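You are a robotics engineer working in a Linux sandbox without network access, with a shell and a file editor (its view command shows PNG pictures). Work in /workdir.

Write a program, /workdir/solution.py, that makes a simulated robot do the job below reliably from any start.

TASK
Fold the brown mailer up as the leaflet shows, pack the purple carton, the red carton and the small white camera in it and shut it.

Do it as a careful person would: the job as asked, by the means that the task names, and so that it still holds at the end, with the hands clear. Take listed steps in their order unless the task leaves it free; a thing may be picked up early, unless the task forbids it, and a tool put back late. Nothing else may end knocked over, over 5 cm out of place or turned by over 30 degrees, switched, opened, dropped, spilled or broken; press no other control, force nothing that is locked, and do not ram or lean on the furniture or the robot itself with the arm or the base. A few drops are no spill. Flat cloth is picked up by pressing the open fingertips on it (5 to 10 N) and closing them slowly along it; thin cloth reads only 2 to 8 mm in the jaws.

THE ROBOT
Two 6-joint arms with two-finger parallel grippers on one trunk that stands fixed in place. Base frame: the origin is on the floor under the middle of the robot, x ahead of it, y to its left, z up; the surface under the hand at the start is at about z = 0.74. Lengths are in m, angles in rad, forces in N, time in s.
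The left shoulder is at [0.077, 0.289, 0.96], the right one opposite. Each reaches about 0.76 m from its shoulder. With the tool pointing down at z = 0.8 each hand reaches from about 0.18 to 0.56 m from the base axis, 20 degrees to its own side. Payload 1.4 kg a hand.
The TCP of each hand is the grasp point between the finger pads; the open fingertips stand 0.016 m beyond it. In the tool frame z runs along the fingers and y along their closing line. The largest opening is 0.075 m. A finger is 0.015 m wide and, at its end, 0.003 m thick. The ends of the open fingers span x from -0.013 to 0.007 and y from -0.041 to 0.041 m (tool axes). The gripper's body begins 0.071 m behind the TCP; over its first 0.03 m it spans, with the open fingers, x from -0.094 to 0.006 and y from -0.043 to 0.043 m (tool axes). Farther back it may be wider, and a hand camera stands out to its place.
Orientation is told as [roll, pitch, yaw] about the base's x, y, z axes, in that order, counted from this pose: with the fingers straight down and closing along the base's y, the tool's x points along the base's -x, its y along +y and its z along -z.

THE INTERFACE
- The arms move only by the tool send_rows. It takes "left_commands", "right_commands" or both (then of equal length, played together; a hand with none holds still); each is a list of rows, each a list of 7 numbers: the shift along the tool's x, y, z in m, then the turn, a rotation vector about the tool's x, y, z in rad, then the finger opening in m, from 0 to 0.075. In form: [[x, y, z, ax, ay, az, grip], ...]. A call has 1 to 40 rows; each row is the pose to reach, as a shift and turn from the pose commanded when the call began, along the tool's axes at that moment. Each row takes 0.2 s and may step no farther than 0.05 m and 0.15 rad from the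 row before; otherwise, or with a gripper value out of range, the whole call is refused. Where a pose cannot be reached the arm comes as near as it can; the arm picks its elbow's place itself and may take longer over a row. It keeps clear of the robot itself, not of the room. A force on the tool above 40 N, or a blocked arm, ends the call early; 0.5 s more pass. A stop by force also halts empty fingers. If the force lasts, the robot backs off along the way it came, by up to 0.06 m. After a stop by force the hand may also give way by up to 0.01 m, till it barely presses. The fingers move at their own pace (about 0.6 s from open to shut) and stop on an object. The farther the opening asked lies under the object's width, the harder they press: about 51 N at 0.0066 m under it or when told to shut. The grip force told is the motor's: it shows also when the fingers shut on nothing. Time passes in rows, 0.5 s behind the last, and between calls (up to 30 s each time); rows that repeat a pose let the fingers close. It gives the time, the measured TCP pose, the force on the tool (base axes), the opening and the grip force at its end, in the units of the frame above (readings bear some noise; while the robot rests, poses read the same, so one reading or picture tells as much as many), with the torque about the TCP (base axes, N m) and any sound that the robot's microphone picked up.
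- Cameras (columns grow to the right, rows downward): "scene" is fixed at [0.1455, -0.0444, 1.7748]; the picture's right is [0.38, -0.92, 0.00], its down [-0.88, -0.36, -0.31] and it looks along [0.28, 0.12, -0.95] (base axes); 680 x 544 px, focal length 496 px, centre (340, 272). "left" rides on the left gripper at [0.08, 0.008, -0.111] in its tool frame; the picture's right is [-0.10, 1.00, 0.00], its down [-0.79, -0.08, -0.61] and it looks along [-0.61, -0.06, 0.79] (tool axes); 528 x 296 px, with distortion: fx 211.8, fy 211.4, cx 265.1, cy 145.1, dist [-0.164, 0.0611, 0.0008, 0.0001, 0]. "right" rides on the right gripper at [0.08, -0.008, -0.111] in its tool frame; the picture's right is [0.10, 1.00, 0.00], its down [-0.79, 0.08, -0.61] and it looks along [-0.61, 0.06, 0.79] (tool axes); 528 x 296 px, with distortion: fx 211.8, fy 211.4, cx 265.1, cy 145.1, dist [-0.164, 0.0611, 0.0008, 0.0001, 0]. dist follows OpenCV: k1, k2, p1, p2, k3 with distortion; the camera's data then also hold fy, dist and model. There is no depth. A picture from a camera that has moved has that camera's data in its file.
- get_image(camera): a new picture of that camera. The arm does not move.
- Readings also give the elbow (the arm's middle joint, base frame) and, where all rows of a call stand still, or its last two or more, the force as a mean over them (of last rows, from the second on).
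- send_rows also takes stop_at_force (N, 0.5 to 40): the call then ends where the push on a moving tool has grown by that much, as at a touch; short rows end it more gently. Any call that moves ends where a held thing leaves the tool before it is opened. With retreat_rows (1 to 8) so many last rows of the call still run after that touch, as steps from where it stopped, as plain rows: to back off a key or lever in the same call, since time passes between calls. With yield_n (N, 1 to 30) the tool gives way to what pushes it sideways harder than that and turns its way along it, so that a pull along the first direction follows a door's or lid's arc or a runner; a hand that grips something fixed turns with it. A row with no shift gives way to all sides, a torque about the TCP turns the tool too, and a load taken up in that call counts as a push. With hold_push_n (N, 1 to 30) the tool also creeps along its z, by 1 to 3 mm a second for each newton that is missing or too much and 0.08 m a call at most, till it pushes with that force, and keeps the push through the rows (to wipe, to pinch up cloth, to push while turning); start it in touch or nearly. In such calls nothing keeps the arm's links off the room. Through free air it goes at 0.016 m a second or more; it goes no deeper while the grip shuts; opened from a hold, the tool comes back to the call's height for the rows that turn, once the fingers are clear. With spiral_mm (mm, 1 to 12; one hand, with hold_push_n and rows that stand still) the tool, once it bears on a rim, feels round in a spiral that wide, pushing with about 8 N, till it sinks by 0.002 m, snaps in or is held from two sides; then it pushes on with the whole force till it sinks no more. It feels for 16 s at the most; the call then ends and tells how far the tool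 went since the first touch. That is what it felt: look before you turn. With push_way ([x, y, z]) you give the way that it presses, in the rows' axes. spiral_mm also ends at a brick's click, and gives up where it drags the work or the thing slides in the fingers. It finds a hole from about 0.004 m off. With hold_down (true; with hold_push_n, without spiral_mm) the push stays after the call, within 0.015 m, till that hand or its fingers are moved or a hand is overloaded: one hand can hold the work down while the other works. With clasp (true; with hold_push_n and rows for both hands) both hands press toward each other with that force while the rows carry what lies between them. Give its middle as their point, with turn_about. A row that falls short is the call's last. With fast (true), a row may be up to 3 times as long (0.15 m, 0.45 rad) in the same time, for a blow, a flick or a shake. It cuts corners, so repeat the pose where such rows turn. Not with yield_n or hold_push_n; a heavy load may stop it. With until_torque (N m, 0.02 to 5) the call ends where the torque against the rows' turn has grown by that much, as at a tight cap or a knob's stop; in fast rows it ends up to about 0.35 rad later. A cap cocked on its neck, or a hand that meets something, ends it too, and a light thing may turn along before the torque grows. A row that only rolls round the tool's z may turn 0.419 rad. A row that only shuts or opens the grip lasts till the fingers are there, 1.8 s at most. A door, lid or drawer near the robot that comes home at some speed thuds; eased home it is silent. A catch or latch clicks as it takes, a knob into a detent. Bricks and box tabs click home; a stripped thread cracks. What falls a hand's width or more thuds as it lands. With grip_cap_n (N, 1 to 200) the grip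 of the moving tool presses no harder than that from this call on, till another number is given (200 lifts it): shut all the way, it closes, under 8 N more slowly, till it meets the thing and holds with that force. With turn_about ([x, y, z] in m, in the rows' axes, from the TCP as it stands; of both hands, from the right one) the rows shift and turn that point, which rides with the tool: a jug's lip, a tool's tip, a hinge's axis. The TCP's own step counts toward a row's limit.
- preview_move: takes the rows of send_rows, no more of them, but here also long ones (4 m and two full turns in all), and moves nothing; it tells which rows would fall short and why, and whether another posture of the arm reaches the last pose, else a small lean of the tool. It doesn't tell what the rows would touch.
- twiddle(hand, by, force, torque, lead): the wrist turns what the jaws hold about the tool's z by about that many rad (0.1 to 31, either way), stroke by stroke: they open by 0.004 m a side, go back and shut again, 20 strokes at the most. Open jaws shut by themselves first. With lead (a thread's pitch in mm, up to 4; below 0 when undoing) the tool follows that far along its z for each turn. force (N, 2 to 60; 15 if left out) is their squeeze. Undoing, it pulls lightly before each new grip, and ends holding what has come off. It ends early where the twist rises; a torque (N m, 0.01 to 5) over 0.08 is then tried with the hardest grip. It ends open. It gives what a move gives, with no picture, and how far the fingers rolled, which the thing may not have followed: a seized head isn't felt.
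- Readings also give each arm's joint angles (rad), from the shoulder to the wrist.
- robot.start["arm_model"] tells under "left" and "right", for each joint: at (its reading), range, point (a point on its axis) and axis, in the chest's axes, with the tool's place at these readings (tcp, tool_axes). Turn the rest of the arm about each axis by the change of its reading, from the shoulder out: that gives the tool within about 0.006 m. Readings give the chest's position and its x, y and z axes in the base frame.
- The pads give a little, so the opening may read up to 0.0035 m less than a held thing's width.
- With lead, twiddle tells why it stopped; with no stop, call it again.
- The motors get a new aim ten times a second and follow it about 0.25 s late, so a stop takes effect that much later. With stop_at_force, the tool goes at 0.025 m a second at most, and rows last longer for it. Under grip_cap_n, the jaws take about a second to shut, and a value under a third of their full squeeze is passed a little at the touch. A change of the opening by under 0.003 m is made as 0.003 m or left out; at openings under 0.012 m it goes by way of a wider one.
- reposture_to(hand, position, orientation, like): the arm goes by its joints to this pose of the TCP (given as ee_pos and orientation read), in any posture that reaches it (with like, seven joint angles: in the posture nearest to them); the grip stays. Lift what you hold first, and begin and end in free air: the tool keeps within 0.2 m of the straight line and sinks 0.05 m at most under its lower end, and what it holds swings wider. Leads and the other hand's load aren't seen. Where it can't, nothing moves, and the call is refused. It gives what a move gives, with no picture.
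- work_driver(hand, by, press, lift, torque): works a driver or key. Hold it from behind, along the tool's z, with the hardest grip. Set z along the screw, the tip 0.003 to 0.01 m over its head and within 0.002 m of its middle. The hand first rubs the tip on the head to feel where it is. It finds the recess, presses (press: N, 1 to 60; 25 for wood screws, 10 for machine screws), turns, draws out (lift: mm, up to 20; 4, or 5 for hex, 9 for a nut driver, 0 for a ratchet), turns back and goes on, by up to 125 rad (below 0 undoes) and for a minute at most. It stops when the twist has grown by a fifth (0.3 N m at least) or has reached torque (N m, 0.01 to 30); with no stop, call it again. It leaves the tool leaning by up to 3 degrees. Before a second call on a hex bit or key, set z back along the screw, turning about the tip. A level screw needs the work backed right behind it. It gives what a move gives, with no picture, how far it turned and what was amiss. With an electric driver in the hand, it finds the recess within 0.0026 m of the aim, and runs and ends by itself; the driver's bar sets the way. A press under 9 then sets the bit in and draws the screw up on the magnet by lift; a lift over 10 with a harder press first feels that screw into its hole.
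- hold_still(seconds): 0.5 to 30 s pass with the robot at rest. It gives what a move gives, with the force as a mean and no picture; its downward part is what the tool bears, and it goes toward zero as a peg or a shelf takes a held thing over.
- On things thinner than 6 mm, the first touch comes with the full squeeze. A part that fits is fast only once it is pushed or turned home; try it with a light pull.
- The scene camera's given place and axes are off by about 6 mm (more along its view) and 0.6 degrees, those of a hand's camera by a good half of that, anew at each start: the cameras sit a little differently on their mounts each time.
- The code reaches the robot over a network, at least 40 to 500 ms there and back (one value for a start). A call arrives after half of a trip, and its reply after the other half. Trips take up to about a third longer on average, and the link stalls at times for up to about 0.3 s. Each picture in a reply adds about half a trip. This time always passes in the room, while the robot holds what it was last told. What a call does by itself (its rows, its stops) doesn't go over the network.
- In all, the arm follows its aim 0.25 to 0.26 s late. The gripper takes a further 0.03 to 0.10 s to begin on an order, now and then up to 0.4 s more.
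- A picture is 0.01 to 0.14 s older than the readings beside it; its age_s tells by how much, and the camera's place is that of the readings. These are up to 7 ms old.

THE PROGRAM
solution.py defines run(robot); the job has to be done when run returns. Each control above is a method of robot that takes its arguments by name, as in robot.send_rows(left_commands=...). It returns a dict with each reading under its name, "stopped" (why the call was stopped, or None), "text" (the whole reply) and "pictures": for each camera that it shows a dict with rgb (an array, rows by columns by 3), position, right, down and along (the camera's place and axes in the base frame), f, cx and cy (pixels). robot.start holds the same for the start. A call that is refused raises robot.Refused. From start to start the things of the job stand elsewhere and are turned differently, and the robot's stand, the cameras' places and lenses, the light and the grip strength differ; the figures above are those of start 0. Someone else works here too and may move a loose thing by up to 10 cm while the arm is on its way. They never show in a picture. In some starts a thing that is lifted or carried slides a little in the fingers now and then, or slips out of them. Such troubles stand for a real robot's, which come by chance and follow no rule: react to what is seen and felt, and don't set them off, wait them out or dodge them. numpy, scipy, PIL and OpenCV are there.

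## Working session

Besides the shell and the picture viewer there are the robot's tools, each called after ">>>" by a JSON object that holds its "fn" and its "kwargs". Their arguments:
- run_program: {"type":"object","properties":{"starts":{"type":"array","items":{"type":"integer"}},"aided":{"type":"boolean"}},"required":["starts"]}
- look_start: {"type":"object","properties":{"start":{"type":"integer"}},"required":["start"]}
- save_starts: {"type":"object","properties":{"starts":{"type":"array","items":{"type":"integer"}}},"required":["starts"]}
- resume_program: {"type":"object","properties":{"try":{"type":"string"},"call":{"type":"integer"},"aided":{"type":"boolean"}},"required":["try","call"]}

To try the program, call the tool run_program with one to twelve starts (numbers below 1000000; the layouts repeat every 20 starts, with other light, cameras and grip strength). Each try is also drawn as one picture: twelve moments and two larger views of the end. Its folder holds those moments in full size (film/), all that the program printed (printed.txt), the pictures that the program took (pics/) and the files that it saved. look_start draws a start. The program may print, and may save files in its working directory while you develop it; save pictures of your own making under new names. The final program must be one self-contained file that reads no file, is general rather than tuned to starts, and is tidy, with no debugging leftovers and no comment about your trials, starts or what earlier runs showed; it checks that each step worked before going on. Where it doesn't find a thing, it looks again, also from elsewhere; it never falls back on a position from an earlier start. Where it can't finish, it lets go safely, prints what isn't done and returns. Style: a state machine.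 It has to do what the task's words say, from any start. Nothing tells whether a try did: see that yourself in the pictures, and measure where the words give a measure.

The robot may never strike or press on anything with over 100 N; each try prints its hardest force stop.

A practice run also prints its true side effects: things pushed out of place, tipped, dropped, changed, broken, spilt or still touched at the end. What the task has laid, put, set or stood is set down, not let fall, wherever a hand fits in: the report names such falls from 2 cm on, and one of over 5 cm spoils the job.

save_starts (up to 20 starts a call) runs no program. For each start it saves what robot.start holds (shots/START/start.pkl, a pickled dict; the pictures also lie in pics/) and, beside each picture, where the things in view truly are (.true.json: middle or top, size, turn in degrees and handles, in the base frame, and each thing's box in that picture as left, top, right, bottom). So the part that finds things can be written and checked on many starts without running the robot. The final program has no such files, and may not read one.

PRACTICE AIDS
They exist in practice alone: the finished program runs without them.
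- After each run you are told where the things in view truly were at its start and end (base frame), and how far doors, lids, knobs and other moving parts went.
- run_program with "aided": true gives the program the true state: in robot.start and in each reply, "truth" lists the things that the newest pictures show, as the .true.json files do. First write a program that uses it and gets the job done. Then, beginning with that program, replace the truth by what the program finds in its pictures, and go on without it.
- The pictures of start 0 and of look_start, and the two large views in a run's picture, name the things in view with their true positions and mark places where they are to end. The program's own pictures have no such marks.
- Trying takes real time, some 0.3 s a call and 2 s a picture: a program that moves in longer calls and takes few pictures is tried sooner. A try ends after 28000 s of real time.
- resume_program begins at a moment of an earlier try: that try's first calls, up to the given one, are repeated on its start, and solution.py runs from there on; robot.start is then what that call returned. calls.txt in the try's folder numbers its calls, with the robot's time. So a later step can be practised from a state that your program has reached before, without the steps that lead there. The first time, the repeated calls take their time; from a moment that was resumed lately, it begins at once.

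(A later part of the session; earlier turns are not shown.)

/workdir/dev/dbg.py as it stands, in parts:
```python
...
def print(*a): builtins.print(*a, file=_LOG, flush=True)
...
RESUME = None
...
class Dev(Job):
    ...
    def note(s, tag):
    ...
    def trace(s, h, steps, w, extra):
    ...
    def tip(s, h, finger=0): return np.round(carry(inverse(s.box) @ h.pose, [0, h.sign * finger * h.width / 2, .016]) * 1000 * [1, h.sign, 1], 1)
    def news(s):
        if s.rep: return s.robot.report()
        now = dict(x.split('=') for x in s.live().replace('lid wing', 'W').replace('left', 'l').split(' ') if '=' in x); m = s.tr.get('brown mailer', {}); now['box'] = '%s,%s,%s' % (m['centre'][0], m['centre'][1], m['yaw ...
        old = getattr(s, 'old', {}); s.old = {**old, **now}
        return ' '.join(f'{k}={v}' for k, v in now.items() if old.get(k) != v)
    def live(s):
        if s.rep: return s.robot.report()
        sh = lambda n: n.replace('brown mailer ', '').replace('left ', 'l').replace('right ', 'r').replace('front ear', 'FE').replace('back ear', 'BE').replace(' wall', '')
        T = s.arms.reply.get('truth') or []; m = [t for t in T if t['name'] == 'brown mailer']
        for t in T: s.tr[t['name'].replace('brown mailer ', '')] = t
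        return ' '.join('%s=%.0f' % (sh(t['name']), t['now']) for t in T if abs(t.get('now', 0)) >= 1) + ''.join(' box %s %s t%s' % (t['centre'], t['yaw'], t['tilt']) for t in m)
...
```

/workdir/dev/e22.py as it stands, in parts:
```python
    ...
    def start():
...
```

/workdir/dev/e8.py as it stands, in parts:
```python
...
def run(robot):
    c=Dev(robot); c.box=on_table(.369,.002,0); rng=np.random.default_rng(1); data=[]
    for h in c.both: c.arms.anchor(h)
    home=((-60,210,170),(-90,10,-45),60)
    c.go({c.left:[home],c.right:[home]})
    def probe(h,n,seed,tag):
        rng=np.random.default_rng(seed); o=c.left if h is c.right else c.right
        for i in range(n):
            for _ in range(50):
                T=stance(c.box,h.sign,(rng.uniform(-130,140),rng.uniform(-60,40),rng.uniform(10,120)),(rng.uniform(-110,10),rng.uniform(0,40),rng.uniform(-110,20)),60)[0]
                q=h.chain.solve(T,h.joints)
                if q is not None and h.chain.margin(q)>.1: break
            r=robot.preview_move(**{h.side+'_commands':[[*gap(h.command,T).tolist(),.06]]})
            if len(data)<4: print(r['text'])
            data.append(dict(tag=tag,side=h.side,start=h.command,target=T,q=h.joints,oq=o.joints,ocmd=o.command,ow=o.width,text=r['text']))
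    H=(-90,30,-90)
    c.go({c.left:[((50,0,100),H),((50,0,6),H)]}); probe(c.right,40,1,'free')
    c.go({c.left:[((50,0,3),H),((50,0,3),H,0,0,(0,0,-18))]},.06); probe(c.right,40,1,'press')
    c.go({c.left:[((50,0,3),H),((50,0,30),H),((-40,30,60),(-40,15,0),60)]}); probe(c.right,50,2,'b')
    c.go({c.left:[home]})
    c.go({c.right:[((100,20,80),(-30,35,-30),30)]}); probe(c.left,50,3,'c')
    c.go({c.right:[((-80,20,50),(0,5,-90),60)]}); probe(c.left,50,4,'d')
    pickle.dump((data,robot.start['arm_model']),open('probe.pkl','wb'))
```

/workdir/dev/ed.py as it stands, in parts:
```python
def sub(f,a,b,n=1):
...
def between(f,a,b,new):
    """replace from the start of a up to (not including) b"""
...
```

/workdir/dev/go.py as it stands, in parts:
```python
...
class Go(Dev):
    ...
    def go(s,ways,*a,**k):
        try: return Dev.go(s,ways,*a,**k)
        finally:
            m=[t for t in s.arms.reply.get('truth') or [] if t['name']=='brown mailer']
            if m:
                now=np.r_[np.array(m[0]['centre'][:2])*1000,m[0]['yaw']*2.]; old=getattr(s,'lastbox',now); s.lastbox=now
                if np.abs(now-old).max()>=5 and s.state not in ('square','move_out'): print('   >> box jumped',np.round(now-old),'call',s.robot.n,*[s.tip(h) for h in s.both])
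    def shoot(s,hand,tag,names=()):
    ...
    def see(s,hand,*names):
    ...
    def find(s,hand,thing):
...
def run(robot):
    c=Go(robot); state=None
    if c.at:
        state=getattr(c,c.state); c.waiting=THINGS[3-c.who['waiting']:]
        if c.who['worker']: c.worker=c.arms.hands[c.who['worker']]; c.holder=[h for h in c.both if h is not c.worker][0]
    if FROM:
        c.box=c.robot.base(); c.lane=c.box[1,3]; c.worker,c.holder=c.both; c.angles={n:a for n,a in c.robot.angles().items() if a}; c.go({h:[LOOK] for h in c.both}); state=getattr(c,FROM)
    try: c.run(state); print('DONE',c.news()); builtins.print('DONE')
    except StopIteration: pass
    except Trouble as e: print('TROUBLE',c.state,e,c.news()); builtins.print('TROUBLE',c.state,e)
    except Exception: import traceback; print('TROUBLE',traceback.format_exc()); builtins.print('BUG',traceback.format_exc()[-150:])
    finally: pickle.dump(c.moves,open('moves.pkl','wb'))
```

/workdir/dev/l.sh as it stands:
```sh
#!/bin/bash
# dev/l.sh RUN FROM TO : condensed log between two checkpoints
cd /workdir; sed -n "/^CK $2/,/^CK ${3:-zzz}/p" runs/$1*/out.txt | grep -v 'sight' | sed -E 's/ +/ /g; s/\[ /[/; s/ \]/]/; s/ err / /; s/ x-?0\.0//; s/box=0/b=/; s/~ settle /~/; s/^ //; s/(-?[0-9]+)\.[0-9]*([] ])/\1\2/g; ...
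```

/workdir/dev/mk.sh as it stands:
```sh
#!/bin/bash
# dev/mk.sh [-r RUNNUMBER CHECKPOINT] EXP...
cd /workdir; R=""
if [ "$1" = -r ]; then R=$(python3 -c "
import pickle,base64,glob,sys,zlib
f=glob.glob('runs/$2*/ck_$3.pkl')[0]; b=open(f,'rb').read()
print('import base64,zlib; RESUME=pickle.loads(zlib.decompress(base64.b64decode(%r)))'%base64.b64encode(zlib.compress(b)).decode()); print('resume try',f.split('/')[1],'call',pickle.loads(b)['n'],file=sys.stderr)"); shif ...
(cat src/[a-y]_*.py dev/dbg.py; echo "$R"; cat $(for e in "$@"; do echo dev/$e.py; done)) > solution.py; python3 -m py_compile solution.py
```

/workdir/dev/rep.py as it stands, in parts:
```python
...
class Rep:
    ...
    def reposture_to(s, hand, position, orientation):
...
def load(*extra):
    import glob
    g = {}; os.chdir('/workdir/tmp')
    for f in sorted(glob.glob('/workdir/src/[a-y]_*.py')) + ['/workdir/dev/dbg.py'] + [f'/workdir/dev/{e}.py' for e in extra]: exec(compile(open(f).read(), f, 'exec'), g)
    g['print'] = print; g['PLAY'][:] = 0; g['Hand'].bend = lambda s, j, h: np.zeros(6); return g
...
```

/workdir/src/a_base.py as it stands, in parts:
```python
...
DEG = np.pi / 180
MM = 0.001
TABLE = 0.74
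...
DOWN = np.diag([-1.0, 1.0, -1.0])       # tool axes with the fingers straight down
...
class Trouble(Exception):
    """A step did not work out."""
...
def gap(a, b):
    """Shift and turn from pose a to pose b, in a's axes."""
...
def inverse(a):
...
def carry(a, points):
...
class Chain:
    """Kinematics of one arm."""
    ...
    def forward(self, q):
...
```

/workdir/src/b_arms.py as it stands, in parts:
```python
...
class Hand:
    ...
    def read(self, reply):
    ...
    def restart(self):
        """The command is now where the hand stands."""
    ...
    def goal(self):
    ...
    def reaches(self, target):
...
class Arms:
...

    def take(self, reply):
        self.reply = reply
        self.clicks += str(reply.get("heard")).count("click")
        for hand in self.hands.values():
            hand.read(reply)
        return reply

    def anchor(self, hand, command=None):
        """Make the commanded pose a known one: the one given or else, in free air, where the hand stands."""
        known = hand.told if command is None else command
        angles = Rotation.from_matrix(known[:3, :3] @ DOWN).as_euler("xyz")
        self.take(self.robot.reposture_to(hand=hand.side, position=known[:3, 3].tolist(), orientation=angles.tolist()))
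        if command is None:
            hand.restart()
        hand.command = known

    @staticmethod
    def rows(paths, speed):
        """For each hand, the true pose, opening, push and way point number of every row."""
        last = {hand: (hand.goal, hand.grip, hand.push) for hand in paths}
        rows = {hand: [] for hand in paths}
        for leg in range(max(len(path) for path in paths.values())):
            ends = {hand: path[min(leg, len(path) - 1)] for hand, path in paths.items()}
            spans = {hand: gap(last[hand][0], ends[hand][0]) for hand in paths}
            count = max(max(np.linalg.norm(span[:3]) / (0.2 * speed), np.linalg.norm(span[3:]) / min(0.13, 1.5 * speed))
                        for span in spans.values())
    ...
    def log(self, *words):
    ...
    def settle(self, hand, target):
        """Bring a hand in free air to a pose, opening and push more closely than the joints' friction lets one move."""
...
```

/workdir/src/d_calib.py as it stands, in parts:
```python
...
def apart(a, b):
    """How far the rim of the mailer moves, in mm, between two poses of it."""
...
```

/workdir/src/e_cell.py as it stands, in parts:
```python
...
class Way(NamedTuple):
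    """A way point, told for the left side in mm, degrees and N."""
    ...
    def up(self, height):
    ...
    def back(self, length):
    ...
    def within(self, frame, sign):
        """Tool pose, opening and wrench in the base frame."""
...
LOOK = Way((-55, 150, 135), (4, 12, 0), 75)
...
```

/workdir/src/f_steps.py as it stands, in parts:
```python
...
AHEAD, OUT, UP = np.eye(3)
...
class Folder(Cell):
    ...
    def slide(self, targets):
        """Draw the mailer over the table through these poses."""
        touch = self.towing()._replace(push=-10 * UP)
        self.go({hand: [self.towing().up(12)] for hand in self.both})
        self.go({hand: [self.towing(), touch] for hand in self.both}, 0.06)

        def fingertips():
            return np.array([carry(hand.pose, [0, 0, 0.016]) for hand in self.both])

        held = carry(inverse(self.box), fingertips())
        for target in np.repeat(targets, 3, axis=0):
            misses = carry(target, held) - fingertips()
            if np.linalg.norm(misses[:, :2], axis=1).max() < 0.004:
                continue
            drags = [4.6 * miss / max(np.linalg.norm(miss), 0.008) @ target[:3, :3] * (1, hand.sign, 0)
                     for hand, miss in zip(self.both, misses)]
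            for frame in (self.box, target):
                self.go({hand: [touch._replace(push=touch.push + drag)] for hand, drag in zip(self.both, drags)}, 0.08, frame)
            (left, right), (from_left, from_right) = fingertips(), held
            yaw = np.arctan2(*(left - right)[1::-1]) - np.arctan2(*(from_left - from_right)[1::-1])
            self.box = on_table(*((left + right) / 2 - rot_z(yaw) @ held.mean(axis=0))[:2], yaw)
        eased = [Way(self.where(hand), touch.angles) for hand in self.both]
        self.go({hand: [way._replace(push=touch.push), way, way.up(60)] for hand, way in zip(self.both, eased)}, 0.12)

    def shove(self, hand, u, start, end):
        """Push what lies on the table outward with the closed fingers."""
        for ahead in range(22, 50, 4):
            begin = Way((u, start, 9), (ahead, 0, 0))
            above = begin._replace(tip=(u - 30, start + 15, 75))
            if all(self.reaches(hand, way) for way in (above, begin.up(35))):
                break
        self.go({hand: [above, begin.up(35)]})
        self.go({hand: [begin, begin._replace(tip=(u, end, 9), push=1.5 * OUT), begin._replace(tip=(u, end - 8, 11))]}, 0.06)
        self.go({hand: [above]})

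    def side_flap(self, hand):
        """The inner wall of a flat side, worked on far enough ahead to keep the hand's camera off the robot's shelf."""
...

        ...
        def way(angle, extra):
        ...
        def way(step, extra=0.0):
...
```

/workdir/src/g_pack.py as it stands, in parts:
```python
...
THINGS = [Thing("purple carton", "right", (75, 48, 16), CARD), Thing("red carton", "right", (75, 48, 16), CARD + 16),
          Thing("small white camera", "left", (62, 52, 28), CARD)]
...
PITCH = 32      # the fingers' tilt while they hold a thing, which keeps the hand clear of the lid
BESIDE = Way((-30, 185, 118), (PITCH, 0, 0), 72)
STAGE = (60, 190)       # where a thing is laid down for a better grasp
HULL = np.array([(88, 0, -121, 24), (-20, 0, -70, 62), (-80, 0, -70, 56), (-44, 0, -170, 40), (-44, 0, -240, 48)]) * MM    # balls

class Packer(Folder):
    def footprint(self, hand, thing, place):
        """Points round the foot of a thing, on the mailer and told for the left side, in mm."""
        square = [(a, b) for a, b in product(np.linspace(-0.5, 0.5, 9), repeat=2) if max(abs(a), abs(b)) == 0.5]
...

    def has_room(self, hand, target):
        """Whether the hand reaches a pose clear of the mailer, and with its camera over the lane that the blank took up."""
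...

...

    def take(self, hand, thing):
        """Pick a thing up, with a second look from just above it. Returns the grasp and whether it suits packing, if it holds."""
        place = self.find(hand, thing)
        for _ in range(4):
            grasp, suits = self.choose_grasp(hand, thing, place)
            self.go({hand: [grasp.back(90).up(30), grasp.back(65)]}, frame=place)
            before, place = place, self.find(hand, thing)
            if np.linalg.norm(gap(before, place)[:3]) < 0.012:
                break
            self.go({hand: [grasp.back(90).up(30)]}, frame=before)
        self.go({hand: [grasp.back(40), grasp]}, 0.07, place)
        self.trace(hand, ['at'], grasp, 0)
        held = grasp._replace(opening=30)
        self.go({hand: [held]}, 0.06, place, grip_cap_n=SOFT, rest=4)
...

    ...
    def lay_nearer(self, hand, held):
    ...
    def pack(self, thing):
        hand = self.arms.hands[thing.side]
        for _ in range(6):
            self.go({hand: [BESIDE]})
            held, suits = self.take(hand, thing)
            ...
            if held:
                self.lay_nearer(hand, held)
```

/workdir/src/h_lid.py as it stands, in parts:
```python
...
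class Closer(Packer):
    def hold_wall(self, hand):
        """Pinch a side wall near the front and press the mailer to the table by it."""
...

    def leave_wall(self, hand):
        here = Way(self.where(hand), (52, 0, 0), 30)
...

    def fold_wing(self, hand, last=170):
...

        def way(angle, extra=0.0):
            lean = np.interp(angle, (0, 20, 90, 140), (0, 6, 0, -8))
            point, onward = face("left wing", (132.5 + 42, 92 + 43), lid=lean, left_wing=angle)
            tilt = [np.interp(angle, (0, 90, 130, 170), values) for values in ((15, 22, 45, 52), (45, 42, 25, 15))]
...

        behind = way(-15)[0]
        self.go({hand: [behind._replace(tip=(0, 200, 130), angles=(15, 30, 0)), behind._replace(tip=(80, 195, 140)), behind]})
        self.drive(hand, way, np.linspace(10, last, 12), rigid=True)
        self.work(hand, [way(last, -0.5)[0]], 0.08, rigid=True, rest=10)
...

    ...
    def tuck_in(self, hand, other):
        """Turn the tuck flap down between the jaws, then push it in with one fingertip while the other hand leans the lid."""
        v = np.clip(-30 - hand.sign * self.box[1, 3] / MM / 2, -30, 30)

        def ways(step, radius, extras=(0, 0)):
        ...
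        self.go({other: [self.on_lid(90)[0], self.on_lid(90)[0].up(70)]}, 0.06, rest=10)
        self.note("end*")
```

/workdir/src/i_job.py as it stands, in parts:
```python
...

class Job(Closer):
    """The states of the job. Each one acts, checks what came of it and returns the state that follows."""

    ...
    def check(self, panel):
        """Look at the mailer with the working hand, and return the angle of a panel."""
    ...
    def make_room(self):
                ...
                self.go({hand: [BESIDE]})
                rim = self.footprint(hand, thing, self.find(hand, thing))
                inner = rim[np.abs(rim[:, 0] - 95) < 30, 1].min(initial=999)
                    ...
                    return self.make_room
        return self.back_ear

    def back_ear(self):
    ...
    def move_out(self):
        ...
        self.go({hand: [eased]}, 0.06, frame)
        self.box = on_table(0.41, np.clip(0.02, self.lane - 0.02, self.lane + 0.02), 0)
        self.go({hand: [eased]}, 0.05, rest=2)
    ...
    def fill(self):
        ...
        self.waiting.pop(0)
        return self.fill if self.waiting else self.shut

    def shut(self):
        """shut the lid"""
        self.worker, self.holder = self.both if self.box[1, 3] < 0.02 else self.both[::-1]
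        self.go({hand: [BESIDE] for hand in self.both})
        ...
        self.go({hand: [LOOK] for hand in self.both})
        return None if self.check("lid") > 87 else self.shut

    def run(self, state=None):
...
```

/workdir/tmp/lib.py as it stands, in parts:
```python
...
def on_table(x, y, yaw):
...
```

View /workdir/runs/069_start1/film.png

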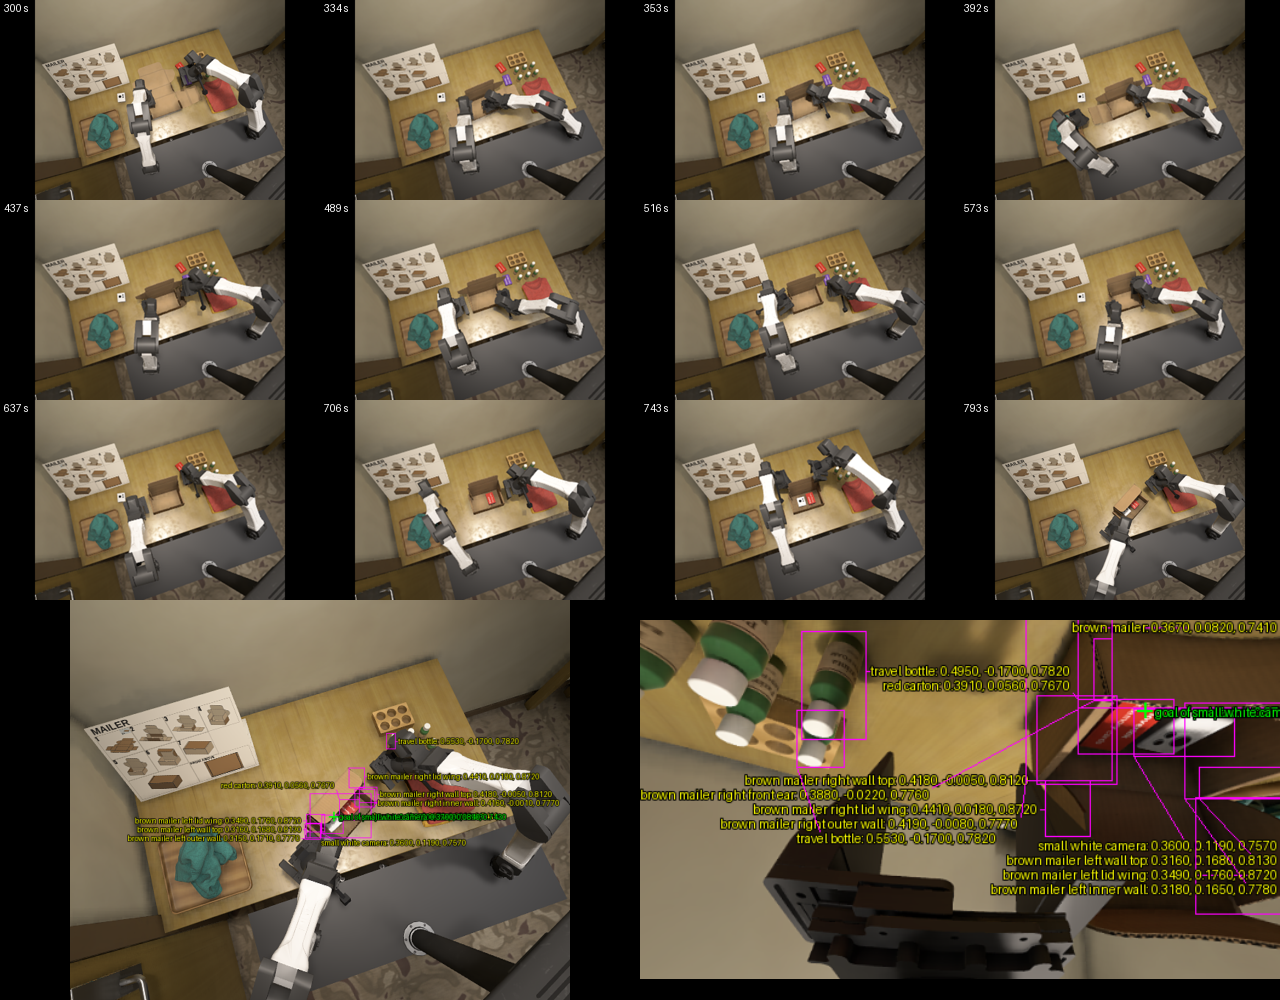

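```bash
cd /workdir
cat dev/sag.py; cat > tmp/lag.py <<'E'
import pickle,glob,sys,numpy as np
exec(open('src/a_base.py').read()); exec(open('src/b_arms.py').read())
np.set_printoptions(precision=1,suppress=True,linewidth=200)
for d in sorted(glob.glob('runs/06[4-9]*')):
    try: M=pickle.load(open(d+'/moves.pkl','rb'))
    except Exception as e: continue
    if len(M)<60: continue
    model=pickle.load(open('shots/1/start.pkl','rb'))['arm_model']
    for side in ('left','right'):
        ch=Chain(model[side],np.array([0,0,.96]))
        R=[m for m in M if m[2]==side and not np.any(m[6]) and ch.forward(m[7])[2,3]>.83]
        if len(R)<15: continue
        e=np.array([m[7]-m[4] for m in R])*1000; h=np.array([m[5] for m in R])
        out=[]
        for j in range(6):
            A=np.c_[np.ones(len(R)),h[:,j]]; c=np.linalg.lstsq(A,e[:,j],rcond=None)[0]; out.append('%5.1f%+5.1fh ±%.1f'%(*c,np.std(e[:,j]-A@c)))
        print(d[5:],side[0],len(R),' | '.join(out))
E
python3 tmp/lag.py
```

```text
import sys,glob,pickle,numpy as np
sys.path.insert(0,'/workdir/dev')
g={}
for f in sorted(glob.glob('/workdir/src/[a-y]_*.py')): exec(compile(open(f).read(),f,'exec'),g)
globals().update(g); np.set_printoptions(precision=1,suppress=True,linewidth=200)
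for d in sys.argv[1:]:
    model,looks=pickle.load(open(d+'/looks.pkl','rb'))
    for side in SIDES:
        ch=Chain(model[side],np.array([0,0,.96])); X=[];Y=[];seen=set()
        for l in looks:
            h=l['hands'][side]
            if l['cam']!=side or np.any(h['push']) or tuple(h['aim']) in seen: continue
            seen.add(tuple(h['aim'])); T,J=ch.jacobian(h['joints']); lever=T[:3,:3]@[-.03,0,-.1]; F=np.array([0,0,-1.])
            X.append((h['heading'],J.T@np.r_[F,np.cross(lever,F)]/STIFFNESS)); Y.append(h['joints']-h['aim'])
        X=np.array(X);Y=np.array(Y); o=[]
        for j in range(6):
            A=X[:,:,j] if j in (1,2,3) else X[:,:1,j]; c=np.linalg.lstsq(A,Y[:,j],rcond=None)[0]; o.append('j%d fr%.1f%s sd%.1f>%.1f'%(j+1,c[0]*1000,' m%.1f'%c[1] if len(c)>1 else '',np.sqrt((Y[:,j]**2).mean())*1000,(Y[:,j]-A@c).std()*1000))
        print(d[-7:],side[0],len(Y),' | '.join(o))
067_start1 l 29   0.4 +0.2h ±2.9 |   0.3 +2.2h ±3.7 |   3.6 -1.5h ±6.0 |  -3.9 +2.0h ±8.3 |   1.8 +2.6h ±5.5 |   0.3 +2.2h ±3.0
067_start1 r 27   1.3 +1.2h ±1.8 |  -1.0 +0.6h ±4.3 |   6.2 -0.5h ±6.0 |  -3.5 +1.3h ±4.5 |   0.5 +2.6h ±2.6 |   0.4 +1.5h ±2.7
067_start9 l 27  -0.4 +0.7h ±2.2 |   1.8 +1.3h ±4.0 |   2.0 +1.1h ±5.5 |  -1.0 -0.2h ±4.2 |  -0.6 -0.2h ±2.9 |  -0.5 +2.2h ±2.6
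067_start9 r 35  -0.8 +0.5h ±2.2 |   1.4 +1.7h ±4.4 |   1.3 -0.9h ±4.4 |  -1.0 +1.5h ±4.4 |   0.4 +1.5h ±3.3 |   0.0 +3.5h ±3.2
068_start1 l 28   1.7 +0.1h ±6.2 |   8.3 +1.9h ±7.8 |   2.7 -1.1h ±11.4 |   0.8 -3.0h ±19.4 |   0.3 +1.3h ±12.8 |  -1.5 +2.4h ±6.3
068_start1 r 40  -1.5 -0.3h ±2.4 |  10.5 -0.3h ±5.3 |   4.8 -2.3h ±5.9 |   5.3 -3.5h ±5.8 |  -1.5 +2.4h ±5.8 |  -0.1 +1.0h ±3.5
```

```bash
cd /workdir && cat > tmp/lag.py <<'E'
import pickle,glob,sys,numpy as np
exec(open('src/a_base.py').read()); exec(open('src/b_arms.py').read())
np.set_printoptions(precision=0,suppress=True,linewidth=200)
model=pickle.load(open('shots/1/start.pkl','rb'))['arm_model']
for name,ds in (('1',['067_start1','068_start1']),('9',['067_start9'])):
  M=sum([pickle.load(open('runs/'+d+'/moves.pkl','rb')) for d in ds],[])
  for side in ('left','right'):
    ch=Chain(model[side],np.array([0,0,.96]))
    R=[m for m in M if m[2]==side and not np.any(m[6]) and ch.forward(m[7])[2,3]>.86]
    print(name,side)
    for lo in range(0,420,60):
        r=[m for m in R if lo<=m[0]<lo+60]
        if r: e=np.array([m[7]-m[4] for m in r])*1000; print('  ',lo,len(r),np.median(e,0),e.std(0))
E
python3 tmp/lag.py
```

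```text
1 left
   0 5 [ 0.  1.  5.  0. -1.  3.] [1. 4. 6. 5. 3. 3.]
   60 13 [-1. -1.  3. -1.  1. -0.] [2. 4. 3. 4. 2. 3.]
   120 2 [  8.   3.  15. -27.  19.   1.] [1. 3. 4. 3. 1. 0.]
   180 6 [ 10.  -4.  19. -26.  18.   6.] [2. 3. 2. 2. 3. 5.]
   240 4 [-1. 14. -5. 12. -8. -5.] [2. 2. 2. 1. 2. 4.]
   300 4 [ 0. 15. -5. 11. -3. -6.] [2. 3. 2. 4. 4. 3.]
   360 6 [ -5.  14.  -4.  10.  -7. -11.] [3. 5. 4. 6. 2. 3.]
1 right
   0 4 [ 1.  4.  1. -2. -1. -1.] [1. 3. 5. 6. 4. 1.]
   120 13 [ 2. -2.  6. -3.  2.  3.] [2. 4. 4. 4. 3. 3.]
   180 8 [ 2. -3. 11. -6.  0.  3.] [1. 3. 3. 3. 4. 2.]
   240 4 [-3. 11.  6.  0. -6. -6.] [1. 4. 7. 4. 6. 3.]
   300 11 [-2. 13.  5.  3. -1.  0.] [2. 3. 5. 5. 3. 4.]
   360 13 [-2. 12. -0.  8. -2.  1.] [2. 3. 5. 5. 4. 2.]
9 left
   0 4 [ 2.  2.  5. -3. -2. -0.] [4. 5. 2. 3. 3. 5.]
   120 9 [-2.  1.  2.  0. -1. -2.] [2. 4. 5. 5. 3. 3.]
   180 7 [-1.  3.  1. -2. -1.  1.] [2. 4. 4. 4. 1. 3.]
9 right
   0 4 [ 0. -1.  2. -0.  1.  4.] [2. 5. 7. 6. 3. 4.]
   60 9 [-1.  1. -1.  2.  1.  2.] [2. 4. 5. 4. 3. 5.]
   120 6 [-1. -4.  2.  1.  3. -2.] [2. 4. 4. 4. 3. 3.]
   180 6 [-1.  7.  0. -3.  1. -1.] [2. 3. 4. 4. 1. 5.]
```

```bash
cd /workdir && grep -n '\*\*\|^CK' runs/067_start1/out.txt runs/068_start1/out.txt | cut -d: -f3- | cut -c1-150; grep -c . runs/067_start1/calls.txt; cat > tmp/lag2.py <<'E'
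import pickle,glob,sys,numpy as np
exec(open('src/a_base.py').read()); exec(open('src/b_arms.py').read())
np.set_printoptions(precision=0,suppress=True,linewidth=200)
model=pickle.load(open('shots/1/start.pkl','rb'))['arm_model']
M=sum([pickle.load(open('runs/'+d+'/moves.pkl','rb')) for d in ['067_start1','068_start1']],[])
for side in ('left',):
    ch=Chain(model[side],np.array([0,0,.96]))
    for m in M:
        if m[2]==side and not np.any(m[6]) and ch.forward(m[7])[2,3]>.83 and 100<m[0]<300: print(m[0],m[1],gap(ch.forward(m[4]),ch.forward(m[7]))*1000)
E
python3 tmp/lag2.py
```

```text
CK locate_ 0 t=0
CK square_ 8 t=7
CK square_1 18 t=20
CK survey_ 21 t=21
CK crease_side_l 42 t=48
CK front_wall_l 57 t=83
CK front_ear_l 85 t=144
CK make_room_l 95 t=169
CK back_ear_l 97 t=171
CK change_hands_l 118 t=199
CK crease_side_r 124 t=209
CK front_ear_r 139 t=244
   ** STOP stopped in row 5 (left hand): the held thing left the tool; the commanded pose is now the measured one
CK make_room_r 150 t=271
CK back_ear_r 154 t=274
CK back_wall_r 175 t=302
CK back_wall_r 175 t=302
CK clamp_r 202 t=348
CK side_up_l 221 t=376
CK side_over_l 230 t=392
   ** STOP stopped in row 5 (left hand): the force on the tool passed its limit at 40 N (the readings are from after the 
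CK side_up_r 248 t=426
CK side_over_r 257 t=441
   ** STOP stopped in row 7 (right hand): the held thing left the tool; the commanded pose is now the measured one
CK move_out_l 275 t=475
CK wing_l 281 t=483
CK wing_r 303 t=519
CK wing_r1 325 t=556
CK wing_r2 347 t=591
CK fill_l3 369 t=626
CK fill_l2 383 t=651
CK fill_l1 397 t=677
196
113 back_ear [1. 1. 0. 2. 2. 1.]
114 back_ear [ 0.  1.  1.  1. -0.  5.]
116 back_ear [ 1. -0.  2. -2. -1.  4.]
118 back_ear [ 1.  1.  0.  1. -3. -7.]
179 back_wall [  0.   2.   5. -16.  -6.   7.]
180 back_wall [ -0.   1.   3. -17. -12.   6.]
182 back_wall [  1.  -1.   3. -13. -12.  -3.]
179 back_wall [  1.   2.   5. -18. -10.   9.]
180 back_wall [ -0.   1.   3. -13. -11.   7.]
182 back_wall [ -1.  -1.   4. -18. -16.   1.]
216 clamp [  2.  -1.   4. -10.  -9.   6.]
217 clamp [  2.   1.   6. -19.  -4.   8.]
219 clamp [ 1.  0.  5. -8. 13.  3.]
221 clamp [  1.   1.   4. -21.  -6.   1.]
222 side_up [  2.   0.   5. -15.  -7.   6.]
229 side_up [  1.   1.   3. -18.  -6.  14.]
273 side_over [ 3. -0.  2.  8. 17. -2.]
274 side_over [ 2.  1.  2.  8. 22.  1.]
286 wing [ 3. -1.  3.  9. 23. -6.]
288 wing [  2.   6.   4.  -0.  16. -13.]
296 wing [ 3. -0.  2.  6. 17. -0.]
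299 wing [ 4. -0.  3. 10. 24. -2.]
```

```bash
cd /workdir && cat dev/ed.py
PYTHONPATH=dev python3 - <<'E'
from ed import *
f='src/b_arms.py'
between(f,'    def anchor(self','    @staticmethod\n    def rows','''    def anchor(self, hand, command=None):
        """Make the commanded pose a known one: the one given, or else where the hand stands."""
        if command is None:
            hand.restart()
        else:
            hand.command = command
        angles = Rotation.from_matrix(hand.command[:3, :3] @ DOWN).as_euler("xyz")
        try:
            self.take(self.robot.reposture_to(hand=hand.side, position=hand.command[:3, 3].tolist(), orientation=angles.tolist(),
                                              like=np.insert(hand.joints, 2, 0).tolist()))
        except self.robot.Refused as e:
            self.log('STOP', 'anchor refused', str(e)[:100])
            hand.restart()

''')
sub(f,'''                for hand in self.hands.values():
                    hand.restart()
''','''                for hand in self.hands.values():
                    self.anchor(hand)
''')
f='src/f_steps.py'
between(f,'    def shove(self','    def side_flap','')
f='src/g_pack.py'
sub(f,'''

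class Packer(Folder):''','''

def slanted(pitch, yaw):
    """The tool's angles with the jaws turned by yaw and the fingers pitched about their closing line."""
    return pitch * np.cos(yaw * DEG), -pitch * np.sin(yaw * DEG), yaw


class Packer(Folder):''')
between(f,'    def has_room','    def take','''    def has_room(self, hand, target, opening):
        """Whether the hand reaches a pose clear of the mailer, with its camera and open fingers over the lane that the blank took up."""
        balls = carry(target, HULL[:, :3])
        u, v, _ = carry(inverse(self.box), balls).T
        beside = np.hypot(np.maximum(np.abs(u) - 0.07, 0), np.maximum(np.abs(v) - 0.1, 0)) > HULL[:, 3]
        low = [(balls[0], 0.268, 0.115)] + [(carry(target, (0, way * opening / 2, 0)), 0.283, 0.09) for way in (1, -1) if opening]
        in_lane = all(hand.sign * (point[1] - self.lane) < edge or point[2] > TABLE + height for point, edge, height in low)
        return beside.all() and in_lane and hand.reaches(target)

    def fits(self, hand, ways, frame):
        return all(self.has_room(hand, *way.within(frame, hand.sign)[:2]) for way in ways)

    def choose_grasp(self, hand, thing, place):
        """The best grasp for which there is room, if there is one, and whether it suits packing."""
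        options = product((0, 8, -8, 16, -16), (PITCH, PITCH + 6))
        for skew, pitch in sorted(options, key=lambda o: abs(o[0]) / 8 + (o[1] - PITCH) / 7):
            grasp = Way((0, 0, 2 + thing.size[2] / 4), slanted(pitch, skew), thing.size[1] + 22)
            if self.fits(hand, (grasp, grasp.back(65), grasp.back(90).up(30)), place):
                return grasp, abs(skew) <= 8
        return None, False

    def on_mailer(self, hand, place):
        return carry(inverse(self.box), place[:3, 3])[:2] / MM * (1, hand.sign)

    def drag(self, hand, thing, place, goal):
        """Draw a thing sideways and then lengthways to a goal beside the mailer, with the closed fingers on its top."""
        u, v = self.on_mailer(hand, place)
        options = product((0, 20, -20, 35, -35, 50, -50), (PITCH, 42, 52, 22), (0, thing.size[0] / 4))
        for yaw, pitch, short in sorted(options, key=lambda o: abs(o[0]) / 20 + abs(o[1] - PITCH) / 8 + o[2] / 6):
            top = Way((u - short, v, thing.size[2] + 1), slanted(pitch, yaw))
            if self.fits(hand, (top, top.back(50).up(40)), self.box):
                break
        else:
            raise Trouble(f"the {thing.name} is out of reach")
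        self.go({hand: [top.back(50).up(60), top.back(40).up(10)]})
        if apart(place, self.find(hand, thing)) < 25:
            route = [top] + [Way((along - short, goal[1], top.tip[2]), slanted(pitch, 0)) for along in (u, goal[0])]
            route[1:] = [way if self.fits(hand, [way], self.box) else way._replace(angles=top.angles) for way in route[1:]]
            self.go({hand: [top.up(8), top, top._replace(push=-5 * UP)]}, 0.05)
            for start, end in zip(route, route[1:]):
                pull = np.subtract(end.tip, start.tip)
                push = 2.3 * pull / max(np.linalg.norm(pull), 10) - 5 * UP
                self.go({hand: [start._replace(push=push), end._replace(push=push)]}, 0.08)
            top = route[-1]
            self.go({hand: [top._replace(push=-5 * UP), top]}, 0.06)
        self.go({hand: [top.back(30).up(60)]})

''')
between(f,'    def take(self','        self.go({hand: [grasp.back(40), grasp]}','''    def take(self, hand, thing):
        """Pick a thing up, with a second look from just above it. Returns the grasp, if it holds, and whether that suits packing."""
        place = self.find(hand, thing)
        grasp, suits = self.choose_grasp(hand, thing, place)
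        if not grasp:
            self.drag(hand, thing, place, STAGE)
            return None, False
        self.go({hand: [grasp.back(90).up(30), grasp.back(65)]}, frame=place)
        before, place = place, self.find(hand, thing)
        if apart(before, place) > 25:
            self.go({hand: [grasp.back(90).up(30)]}, frame=before)
            return None, False
''')
sub(f,'        for _ in range(6):\n            self.go({hand: [BESIDE]})','        for _ in range(8):\n            self.go({hand: [BESIDE]})')
sub(f,'''                self.lay_nearer(hand, held)
''','''                self.lay_nearer(hand, held)
        raise Trouble(f"the {thing.name} cannot be picked up")
''')
f='src/h_lid.py'
sub(f,'(132.5 + 42, 92 + 43)','(132.5 + 50, 92 + 43)')
sub(f,'''behind._replace(tip=(80, 195, 140)), behind]})
''','''behind._replace(tip=(80, 195, 140))]})
        self.settle(hand, behind)
''')
sub(f,'''        v = np.clip(-30 - hand.sign * self.box[1, 3] / MM / 2, -30, 30)
''','''        v = -32     # in line with the other hand, or the two pushes would turn the mailer
''')
sub(f,'''    def leave_wall(self''','''    def bring(self, hand, place):
        """Slide the folded mailer to a place by one of its side walls."""
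        self.hold_wall(hand)
        eased = self.pinned[1]._replace(push=-1 * UP)
        self.go({hand: [eased]}, 0.06)
        self.box = place
        self.go({hand: [eased]}, 0.06, rest=2)
        self.leave_wall(hand)

    def leave_wall(self''')
f='src/i_job.py'
between(f,'                rim = self.footprint','        return self.back_ear\n','''                place = self.find(hand, thing)
                rim = self.footprint(hand, thing, place)
                inner = rim[np.abs(rim[:, 0] - 95) < 30, 1].min(initial=999)
                self.log(thing.name, 'inner edge', inner)
                if inner < 184:
                    self.drag(hand, thing, place, self.on_mailer(hand, place) + (0, 194 - inner))
                    return self.make_room
''')
sub(f,'''        return self.fill if self.waiting else self.shut
''','''        return self.fill if self.waiting else self.centre

    def centre(self):
        """bring the mailer to where both hands reach its lid"""
        if apart(self.box, SHUTTING) < 24:
            return self.shut
        hand = self.left if self.box[1, 3] > 0 else self.right
        self.go({hand: [BESIDE] for hand in self.both})
        self.bring(hand, SHUTTING)
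        self.see(hand)
        return self.centre
''')
sub(f,'self.both if self.box[1, 3] < 0.02 else self.both[::-1]','self.both')
sub(f,'''
class Job(Closer):''','''
SHUTTING = on_table(0.405, -0.005, 0)


class Job(Closer):''')
sub(f,"self.box = on_table(0.41, np.clip(0.02, self.lane - 0.02, self.lane + 0.02), 0)","self.box = on_table(0.405, np.clip(-0.005, self.lane - 0.02, self.lane + 0.02), 0)")
sub('dev/go.py',"('square','move_out')","('square','move_out','centre')")
E
grep -n "box" runs/063*/out.txt | head -3 | cut -c1-150; grep -n "def reposture_to" -A6 dev/rep.py | head -12; cat > dev/e34.py <<'E'
_run=run
def run(robot):
    global THINGS
    RESUME['cell']['state']='centre'; RESUME['cell']['who']['waiting']=0
    _run(robot)
E
dev/mk.sh -r 069 shut_l go e34
```

```text
def sub(f,a,b,n=1):
    f='/workdir/'+f; s=open(f).read(); assert s.count(a)>=1,(f,a); open(f,'w').write(s.replace(a,b) if n==0 else s.replace(a,b,n))
def between(f,a,b,new):
    """replace from the start of a up to (not including) b"""
    f='/workdir/'+f; s=open(f).read(); i=s.index(a); j=s.index(b,i) if b else len(s); open(f,'w').write(s[:i]+new+s[j:])
2:    pinch err [-0.3  1.4 -6.7] x0.0 w2.1 F1 flap=1 top=89 back=90 lW=89 box=0.396,0.003,-90.0
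4:    2.0 err [ 1.2  3.9 -2.5] x0.0 w2.1 F5 flap=42 box=0.397,0.003,-90.0
5:    3.0 err [ 1.   2.9 -4. ] x0.0 w2.1 F6 flap=62 box=0.396,0.003,-90.0
135:    def reposture_to(s, hand, position, orientation):
136-        s.cmd[hand] = pose(position, Rotation.from_euler('xyz', orientation).as_matrix() @ DOWN); s.q[hand] = s.ch[hand].solve(s.cmd[hand], s.q[hand]); s.run(.4); return s.reply()
137-    def hold_still(s, seconds): s.run(seconds); return s.reply()
138-    def base(s): b = s.d.body('base'); return pose(b.xpos, b.xmat.reshape(3, 3))
139-    def angles(s): return dict(zip(s.names, s.d.qpos[s.qa] / DEG))
140-    def report(s):
141-        sh = lambda n: n.replace('left ', 'l').replace('right ', 'r').replace('front ear', 'FE').replace('back ear', 'BE')resume try 069_start1 call 442
```

```bash
cd /workdir && PYTHONPATH=dev python3 - <<'E'
from ed import *
sub('dev/rep.py','def reposture_to(s, hand, position, orientation):','def reposture_to(s, hand, position, orientation, like=None):')
sub('src/i_job.py','on_table(0.405, -0.005, 0)','on_table(0.4, -0.005, 0)')
sub('dev/go.py',"    if FROM:","        for h in c.both:\n            if not h.push.any(): c.arms.anchor(h,h.command)\n    if FROM:")
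E
dev/mk.sh -r 069 shut_l go e34
```

```text
resume try 069_start1 call 442
```

>>> {"fn": "resume_program", "kwargs": {"try": "069_start1", "call": 442, "aided": true}}

```text
start 1: the program ran to its end; ended at 809 s after 43 calls; force stops 0; side effects: none; picture: runs/070_start1/film.png
truly, at the start (base frame, m): brown mailer middle [0.402, 0.128, 0.741], turned -86.0 degrees; purple carton middle [0.52, -0.095, 0.748], turned -90.0 degrees; brown mailer inside top [0.406, 0.128, 0.743], turned -86.0 degrees; red carton middle [0.621, -0.086, 0.748], turned -74.0 degrees; small white camera middle [0.539, 0.371, 0.754], turned -100.0 degrees; brown mailer left front ear middle [0.297, 0.248, 0.741], turned to -0.0 degrees (shut 90.0, open 0.0); brown mailer left outer wall middle [0.392, 0.267, 0.741], turned to 0.0 degrees (shut 90.0, open 0.0); brown mailer front wall middle [0.306, 0.121, 0.741], turned to 0.0 degrees (shut 90.0, open 0.0); brown mailer left wall top middle [0.389, 0.305, 0.741], turned to 0.0 degrees (shut 90.0, open 0.0); folded red t-shirt middle [0.353, -0.258, 0.771], turned -89.0 degrees; brown mailer left inner wall middle [0.386, 0.344, 0.741], turned to 0.0 degrees (shut 90.0, open 0.0); brown mailer left back ear middle [0.488, 0.262, 0.741], turned to 0.0 degrees (shut 90.0, open 0.0); folded yellow t-shirt middle [0.351, -0.255, 0.75], turned -91.0 degrees; brown mailer back wall middle [0.499, 0.135, 0.741], turned to -0.0 degrees (shut 90.0, open 0.0); travel bottle middle [0.495, -0.286, 0.782], turned -90.0 degrees; brown mailer right front ear middle [0.316, -0.006, 0.741], turned to -0.0 degrees (shut 90.0, open 0.0)
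truly, at the end (base frame, m): brown mailer right wall top middle [0.393, -0.102, 0.812], turned to 93.2 degrees (shut 90.0, open 0.0); brown mailer left wall top middle [0.404, 0.098, 0.813], turned to 82.0 degrees (shut 90.0, open 0.0); brown mailer right front ear middle [0.359, -0.1, 0.776], turned to 89.6 degrees (shut 90.0, open 0.0); brown mailer right outer wall middle [0.393, -0.105, 0.777], turned to 89.6 degrees (shut 90.0, open 0.0); brown mailer right lid wing middle [0.395, -0.094, 0.784], turned to 89.8 degrees (shut 90.0, open 0.0); brown mailer left outer wall middle [0.404, 0.102, 0.777], turned to 89.7 degrees (shut 90.0, open 0.0); brown mailer right inner wall middle [0.393, -0.098, 0.777], turned to 86.2 degrees (shut 90.0, open 0.0); brown mailer left inner wall middle [0.404, 0.095, 0.778], turned to 97.3 degrees (shut 90.0, open 0.0); folded red t-shirt middle [0.353, -0.258, 0.771], turned -89.0 degrees; folded yellow t-shirt middle [0.351, -0.255, 0.75], turned -91.0 degrees; brown mailer lid middle [0.399, -0.002, 0.81], turned to 91.2 degrees (shut 90.0, open 0.0); travel bottle middle [0.495, -0.17, 0.782], turned -115.0 degrees; brown mailer front wall middle [0.337, 0.002, 0.777], turned to 89.3 degrees (shut 90.0, open 0.0); brown mailer tuck flap middle [0.34, 0.002, 0.776], turned to 88.4 degrees (shut 90.0, open 0.0); travel bottle middle [0.495, -0.228, 0.782], turned -65.0 degrees; brown mailer back wall middle [0.459, -0.005, 0.777], turned to 91.0 degrees (shut 90.0, open 0.0)
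truly, parts that move: brown mailer left front ear turns from 90 (shut) to 0 (open) degrees: -0 at the start, -0 to 90 on the way, 89.6 at the end; brown mailer left outer wall turns from 90 (shut) to 0 (open) degrees: 0 at the start, 0 to 90.3 on the way, 89.7 at the end; brown mailer front wall turns from 90 (shut) to 0 (open) degrees: 0 at the start, 0 to 90.2 on the way, 89.3 at the end; brown mailer left wall top turns from 90 (shut) to 0 (open) degrees: 0 at the start, 0 to 84.5 on the way, 82 at the end; brown mailer left inner wall turns from 90 (shut) to 0 (open) degrees: 0 at the start, 0 to 97.5 on the way, 97.3 at the end; brown mailer left back ear turns from 90 (shut) to 0 (open) degrees: 0 at the start, 0 to 0 on the way, 0 at the end; brown mailer back wall turns from 90 (shut) to 0 (open) degrees: -0 at the start, -0 to 91.1 on the way, 91 at the end; brown mailer right front ear turns from 90 (shut) to 0 (open) degrees: -0 at the start, -0 to 89.6 on the way, 89.6 at the end
DONE
```

```bash
cd /workdir; dev/l.sh 068 side_over_l move_out | cut -c1-2600; dev/l.sh 070 centre | cut -c1-2500
```

```text
CK side_over_l 230 t=392|5 [-3 -2 -4] x-0 w24 F8 top=28 rFE=94 rBE=94 linner=29 louter=91 lFE=97 b=.398,0.117,-86.0|6 [-4 -5 -5] x-1 w24 F7 top=63 linner=28 louter=90 lFE=95 b=.398,0.116,-86.0|7 [-5 -0 -9] x-2 w24 F9 top=67 rBE=93 lFE=94 linner=63 front=91|8 [-9 -0 -10] x-2 w49 F-1 top=55 linner=55 rFE=93 lFE=92|9 [-7 -0 -10] x-2 w49 F3 linner=65 top=62 b=.398,0.117,-86.0|10 [-6 1 -9] x-2 w44 F4 linner=76 top=66|11 [-6 1 -10] x-2 w33 F1 linner=90 louter=89 lBE=92 top=69 b=.398,0.116,-86.0|12 [-9 2 -6] x-1 w14 F12 louter=90 linner=105 lBE=90 rFE=91 lFE=90 rBE=91 top=70 b=.401,0.117,-88.0|rolled*|pressed [-10 1 -5] w14 F36 b=.403,0.117,-88.0|** STOP stopped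 in row 5 (left hand): the force on the tool passed its limit at 40 N (the readings are from after the|heard click, click|swept [-9 2 -5] w12 F24 linner=97 top=83 b=.405,0.116,-89.0|home [-10 1 -7] w14 F24 linner=96 top=84|see right {} linner=92 top=88 back=90 lid=-2 b=.406,0.116,-88.0
side_up_r 248 t=426|25 [-2 -2 -3] x0 w50 F-2 rinner=20 top=3 router=4|51 [-0 -4 -1] x-0 w40 F-1 rinner=29 top=8 router=16|78 [-0 -2 -2] x-0 w29 F-2 top=9 router=41|105 [-1 -0 -2] x-0 w23 F0 router=64|lifted top=1 rinner=17
side_over_r 257 t=441|5 [-3 -7 1] x-0 w23 F4 top=88 rinner=35 router=90|6 [-3 -6 1] x-1 w24 F6 rinner=36|7 [-2 -1 5] x-0 w24 F13 rinner=37 rFE=92 rBE=92 b=.407,0.116,-88.0|8 [-9 -1 -11] x-2 w50 F1 rinner=31 rBE=93|9 [-9 -1 -4] x-2 w50 F3 rinner=33|10 [-9 1 -1] x-2 w44 F3 rinner=36|11 [-10 1 -3] x-2 w32 F2 rinner=55|12 [-16 -8 1] x-2 w21 F12 rinner=73 router=89 rFE=90 top=89 rBE=90 b=.411,0.119,-86.0|rolled*|pressed [-22 -2 -4] w21 F32 rinner=79 router=90 b=.412,0.119,-85.0|** STOP stopped in row 7 (right hand): the held thing left the tool|>> box jumped [2 7 -2] call 269 [ 14 108 18] [11 93 12]|swept [-18 -4 -9] w10 F24 rinner=86 top=94 b=.414,0.126,-86.0|home [-22 -4 -15] w15 F30|see left {} top=88
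move_out_l 275 t=475
CK centre_l 444 t=739|see left {} top=82 lW=93 linner=97 b=.402,0.0,-90.0
centre_l1 455 t=756
shut_l 455 t=756|pinch [-1 -0 -5] w2 F0 lid=2 back=90 b=.401,0.0,-90.0|1 [-3 2 -2] w2 F6 flap=16 lid=7 b=.402,0.0,-91.0|2 [-1 3 -2] w2 F5 flap=36 b=.403,0.0,-91.0|3 [0 2 -1] w2 F4 flap=58 lid=6 b=.404,0.001,-91.0|4 [-0 2 -0] w2 F6 flap=76|5 [-0 1 4] x0 w28 F6 lid=9|5 [0 1 -2] x0 w0 F-0|6 [1 2 5] x0 w38 F4 flap=92 lid=13 back=91|6 [-0 0 -2] w0 F-0|7 [4 4 2] x0 w38 F5 flap=107 lid=20|7 [-0 -0 -3] x-0 w0 F1|8 [5 5 0] x0 w38 F2 flap=118 lid=27|8 [0 -0 -2] x-0 w0 F2|9 [4 4 -2] w38 F1 flap=127 lid=33|9 [0 0 -2] x-0 w0 F3|10 [5 3 -0] x-0 w38 F1 flap=131 lid=41|10 [0 -0 -2] x-0 w0 F4|11 [0 3 -3] x-0 w0 F2 flap=125 lid=48 b=.403,0.0,-92.0|11 [0 0 -1] x-0 w0 F4|12 [1 4 -1] x-0 w0 F2 flap=121 lid=54|12 [1 0 0] x-0 w0 F3|13 [1 3 -0] x-0 w0 F2 flap=118 lid=61|13 [1 0 -0] x-0 w0 F4|in*|free* flap=106 lid=64|70 [-12 5 -18] w0 F3 lid=85 flap=94 b=.399,-0.002,-93.0|77 [-10 5 -15] w0 F4 lid=89 flap=91 front=89 b=.398,-0.002,-93.0|84 [-9 5 -11] w0 F7 lid=91 flap=88|92 [-8 4 -3] w0 F9|home*|end*|see left {'lid': 91}|DONE 
```

```bash
cd /workdir && PYTHONPATH=dev python3 - <<'E'
from ed import *
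sub('src/h_lid.py','''        self.note("end*")
''','''        self.note("end*")

    def press_sides(self):
        """Press both side walls home from above."""
        top = Way((0, 97, 75), (12, 8, -90))
        self.go({hand: [Way((-10, 130, 135), (12, 10, -45)), top.up(30), top.up(10)] for hand in self.both})
        for hand in self.both:
            self.settle(hand, top.up(5))
        self.go({hand: [top, top._replace(push=-27 * UP)] for hand in self.both}, 0.06, rest=10)
        for hand in self.both: self.trace(hand, ['tops'], top, 0)
        self.go({hand: [top, top.up(40), Way((-10, 130, 135), (12, 10, -45))] for hand in self.both}, 0.12)
''')
sub('src/i_job.py','''        return None if self.check("lid") > 87 else self.shut
''','''        return self.finish if self.check("lid") > 87 else self.shut

    def finish(self):
        """press the side walls home"""
        self.press_sides()
        self.go({hand: [LOOK] for hand in self.both})
        return None if self.check("lid") > 87 else self.shut
''')
sub('dev/dbg.py',"replace('lid wing', 'W').replace('left', 'l')","replace('lid wing', 'W').replace('l top','lT').replace('r top','rT').replace('left', 'l')")
sub('dev/dbg.py',".replace(' wall', '')\n",".replace(' wall top', 'T').replace('wall top', 'T').replace(' wall', '')\n")
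E
cat dev/g.sh; sed -n 1,60p dev/rep.py | cut -c1-220 | grep -n "thing\|carton\|camera" | head; (time dev/g.sh go s=1,0.11,FROM=\'fill\') 2>&1 | tail -20 | cut -c1-600
```

```text
#!/bin/bash
# compact replica summary: dev/g.sh EXP specs...
cd /workdir; python3 dev/rep.py "$@" > tmp/r.txt 2>&1
python3 - <<'P'
import re
st=''; out=''; fl={}
def flush():
    global out,fl
    print(out,' '.join(f'{k}={v}' for k,v in fl.items())); out=''; fl={}
for l in open('/workdir/tmp/r.txt'):
    for k,v in re.findall(r'!(\S+)=(-?\d+)',l): fl[st+':'+k]=min(int(v),fl.get(st+':'+k,99))
    if l.startswith('=='): flush(); out=l.strip()[:40]+' ::'
    elif l.startswith('--'): st=l.split()[1]
    elif l.startswith(('TROUBLE','DONE','Trace')) or 'Error' in l:
        if l[:25] not in out: out+=' '+l.strip()[:110]+' |'
flush()
P
 
== s=1,0.11,FROM='fill' :: DONE     box 239 36 z-0 yaw -2 |  | | DONE | fill_l3:Rfin+~bottles=8 centre_l:Lcam~shelf=4 finish_l:Lj5~Rj5=5 shut_l1:Lrail~shelf=0 shut_l1:Lcyl~shelf=4 finish_l1:Lj5~Rj5=0 shut_l2:Lrail~shelf=0 shut_l2:Lfin-~shelf=0 shut_l2:Lcyl~shelf=0 shut_l2:Lbrk~shelf=0 shut_l2:Lfin+~shelf=0 shut_l2:Lcam~shelf=0 shut_l2:Ltip+~shelf=10 shut_l2:Ltip-~shelf=8 shut_l2:Rcam~shelf=3 finish_l2:Lj5~Rj5=0 finish_l2:Rrail~shelf=0 finish_l2:Rfin-~shelf=0 finish_l2:Lrail~shelf=6 finish_l2:Rcyl~shelf=12

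real	0m37.868s
user	0m37.825s
sys	0m0.133s
```

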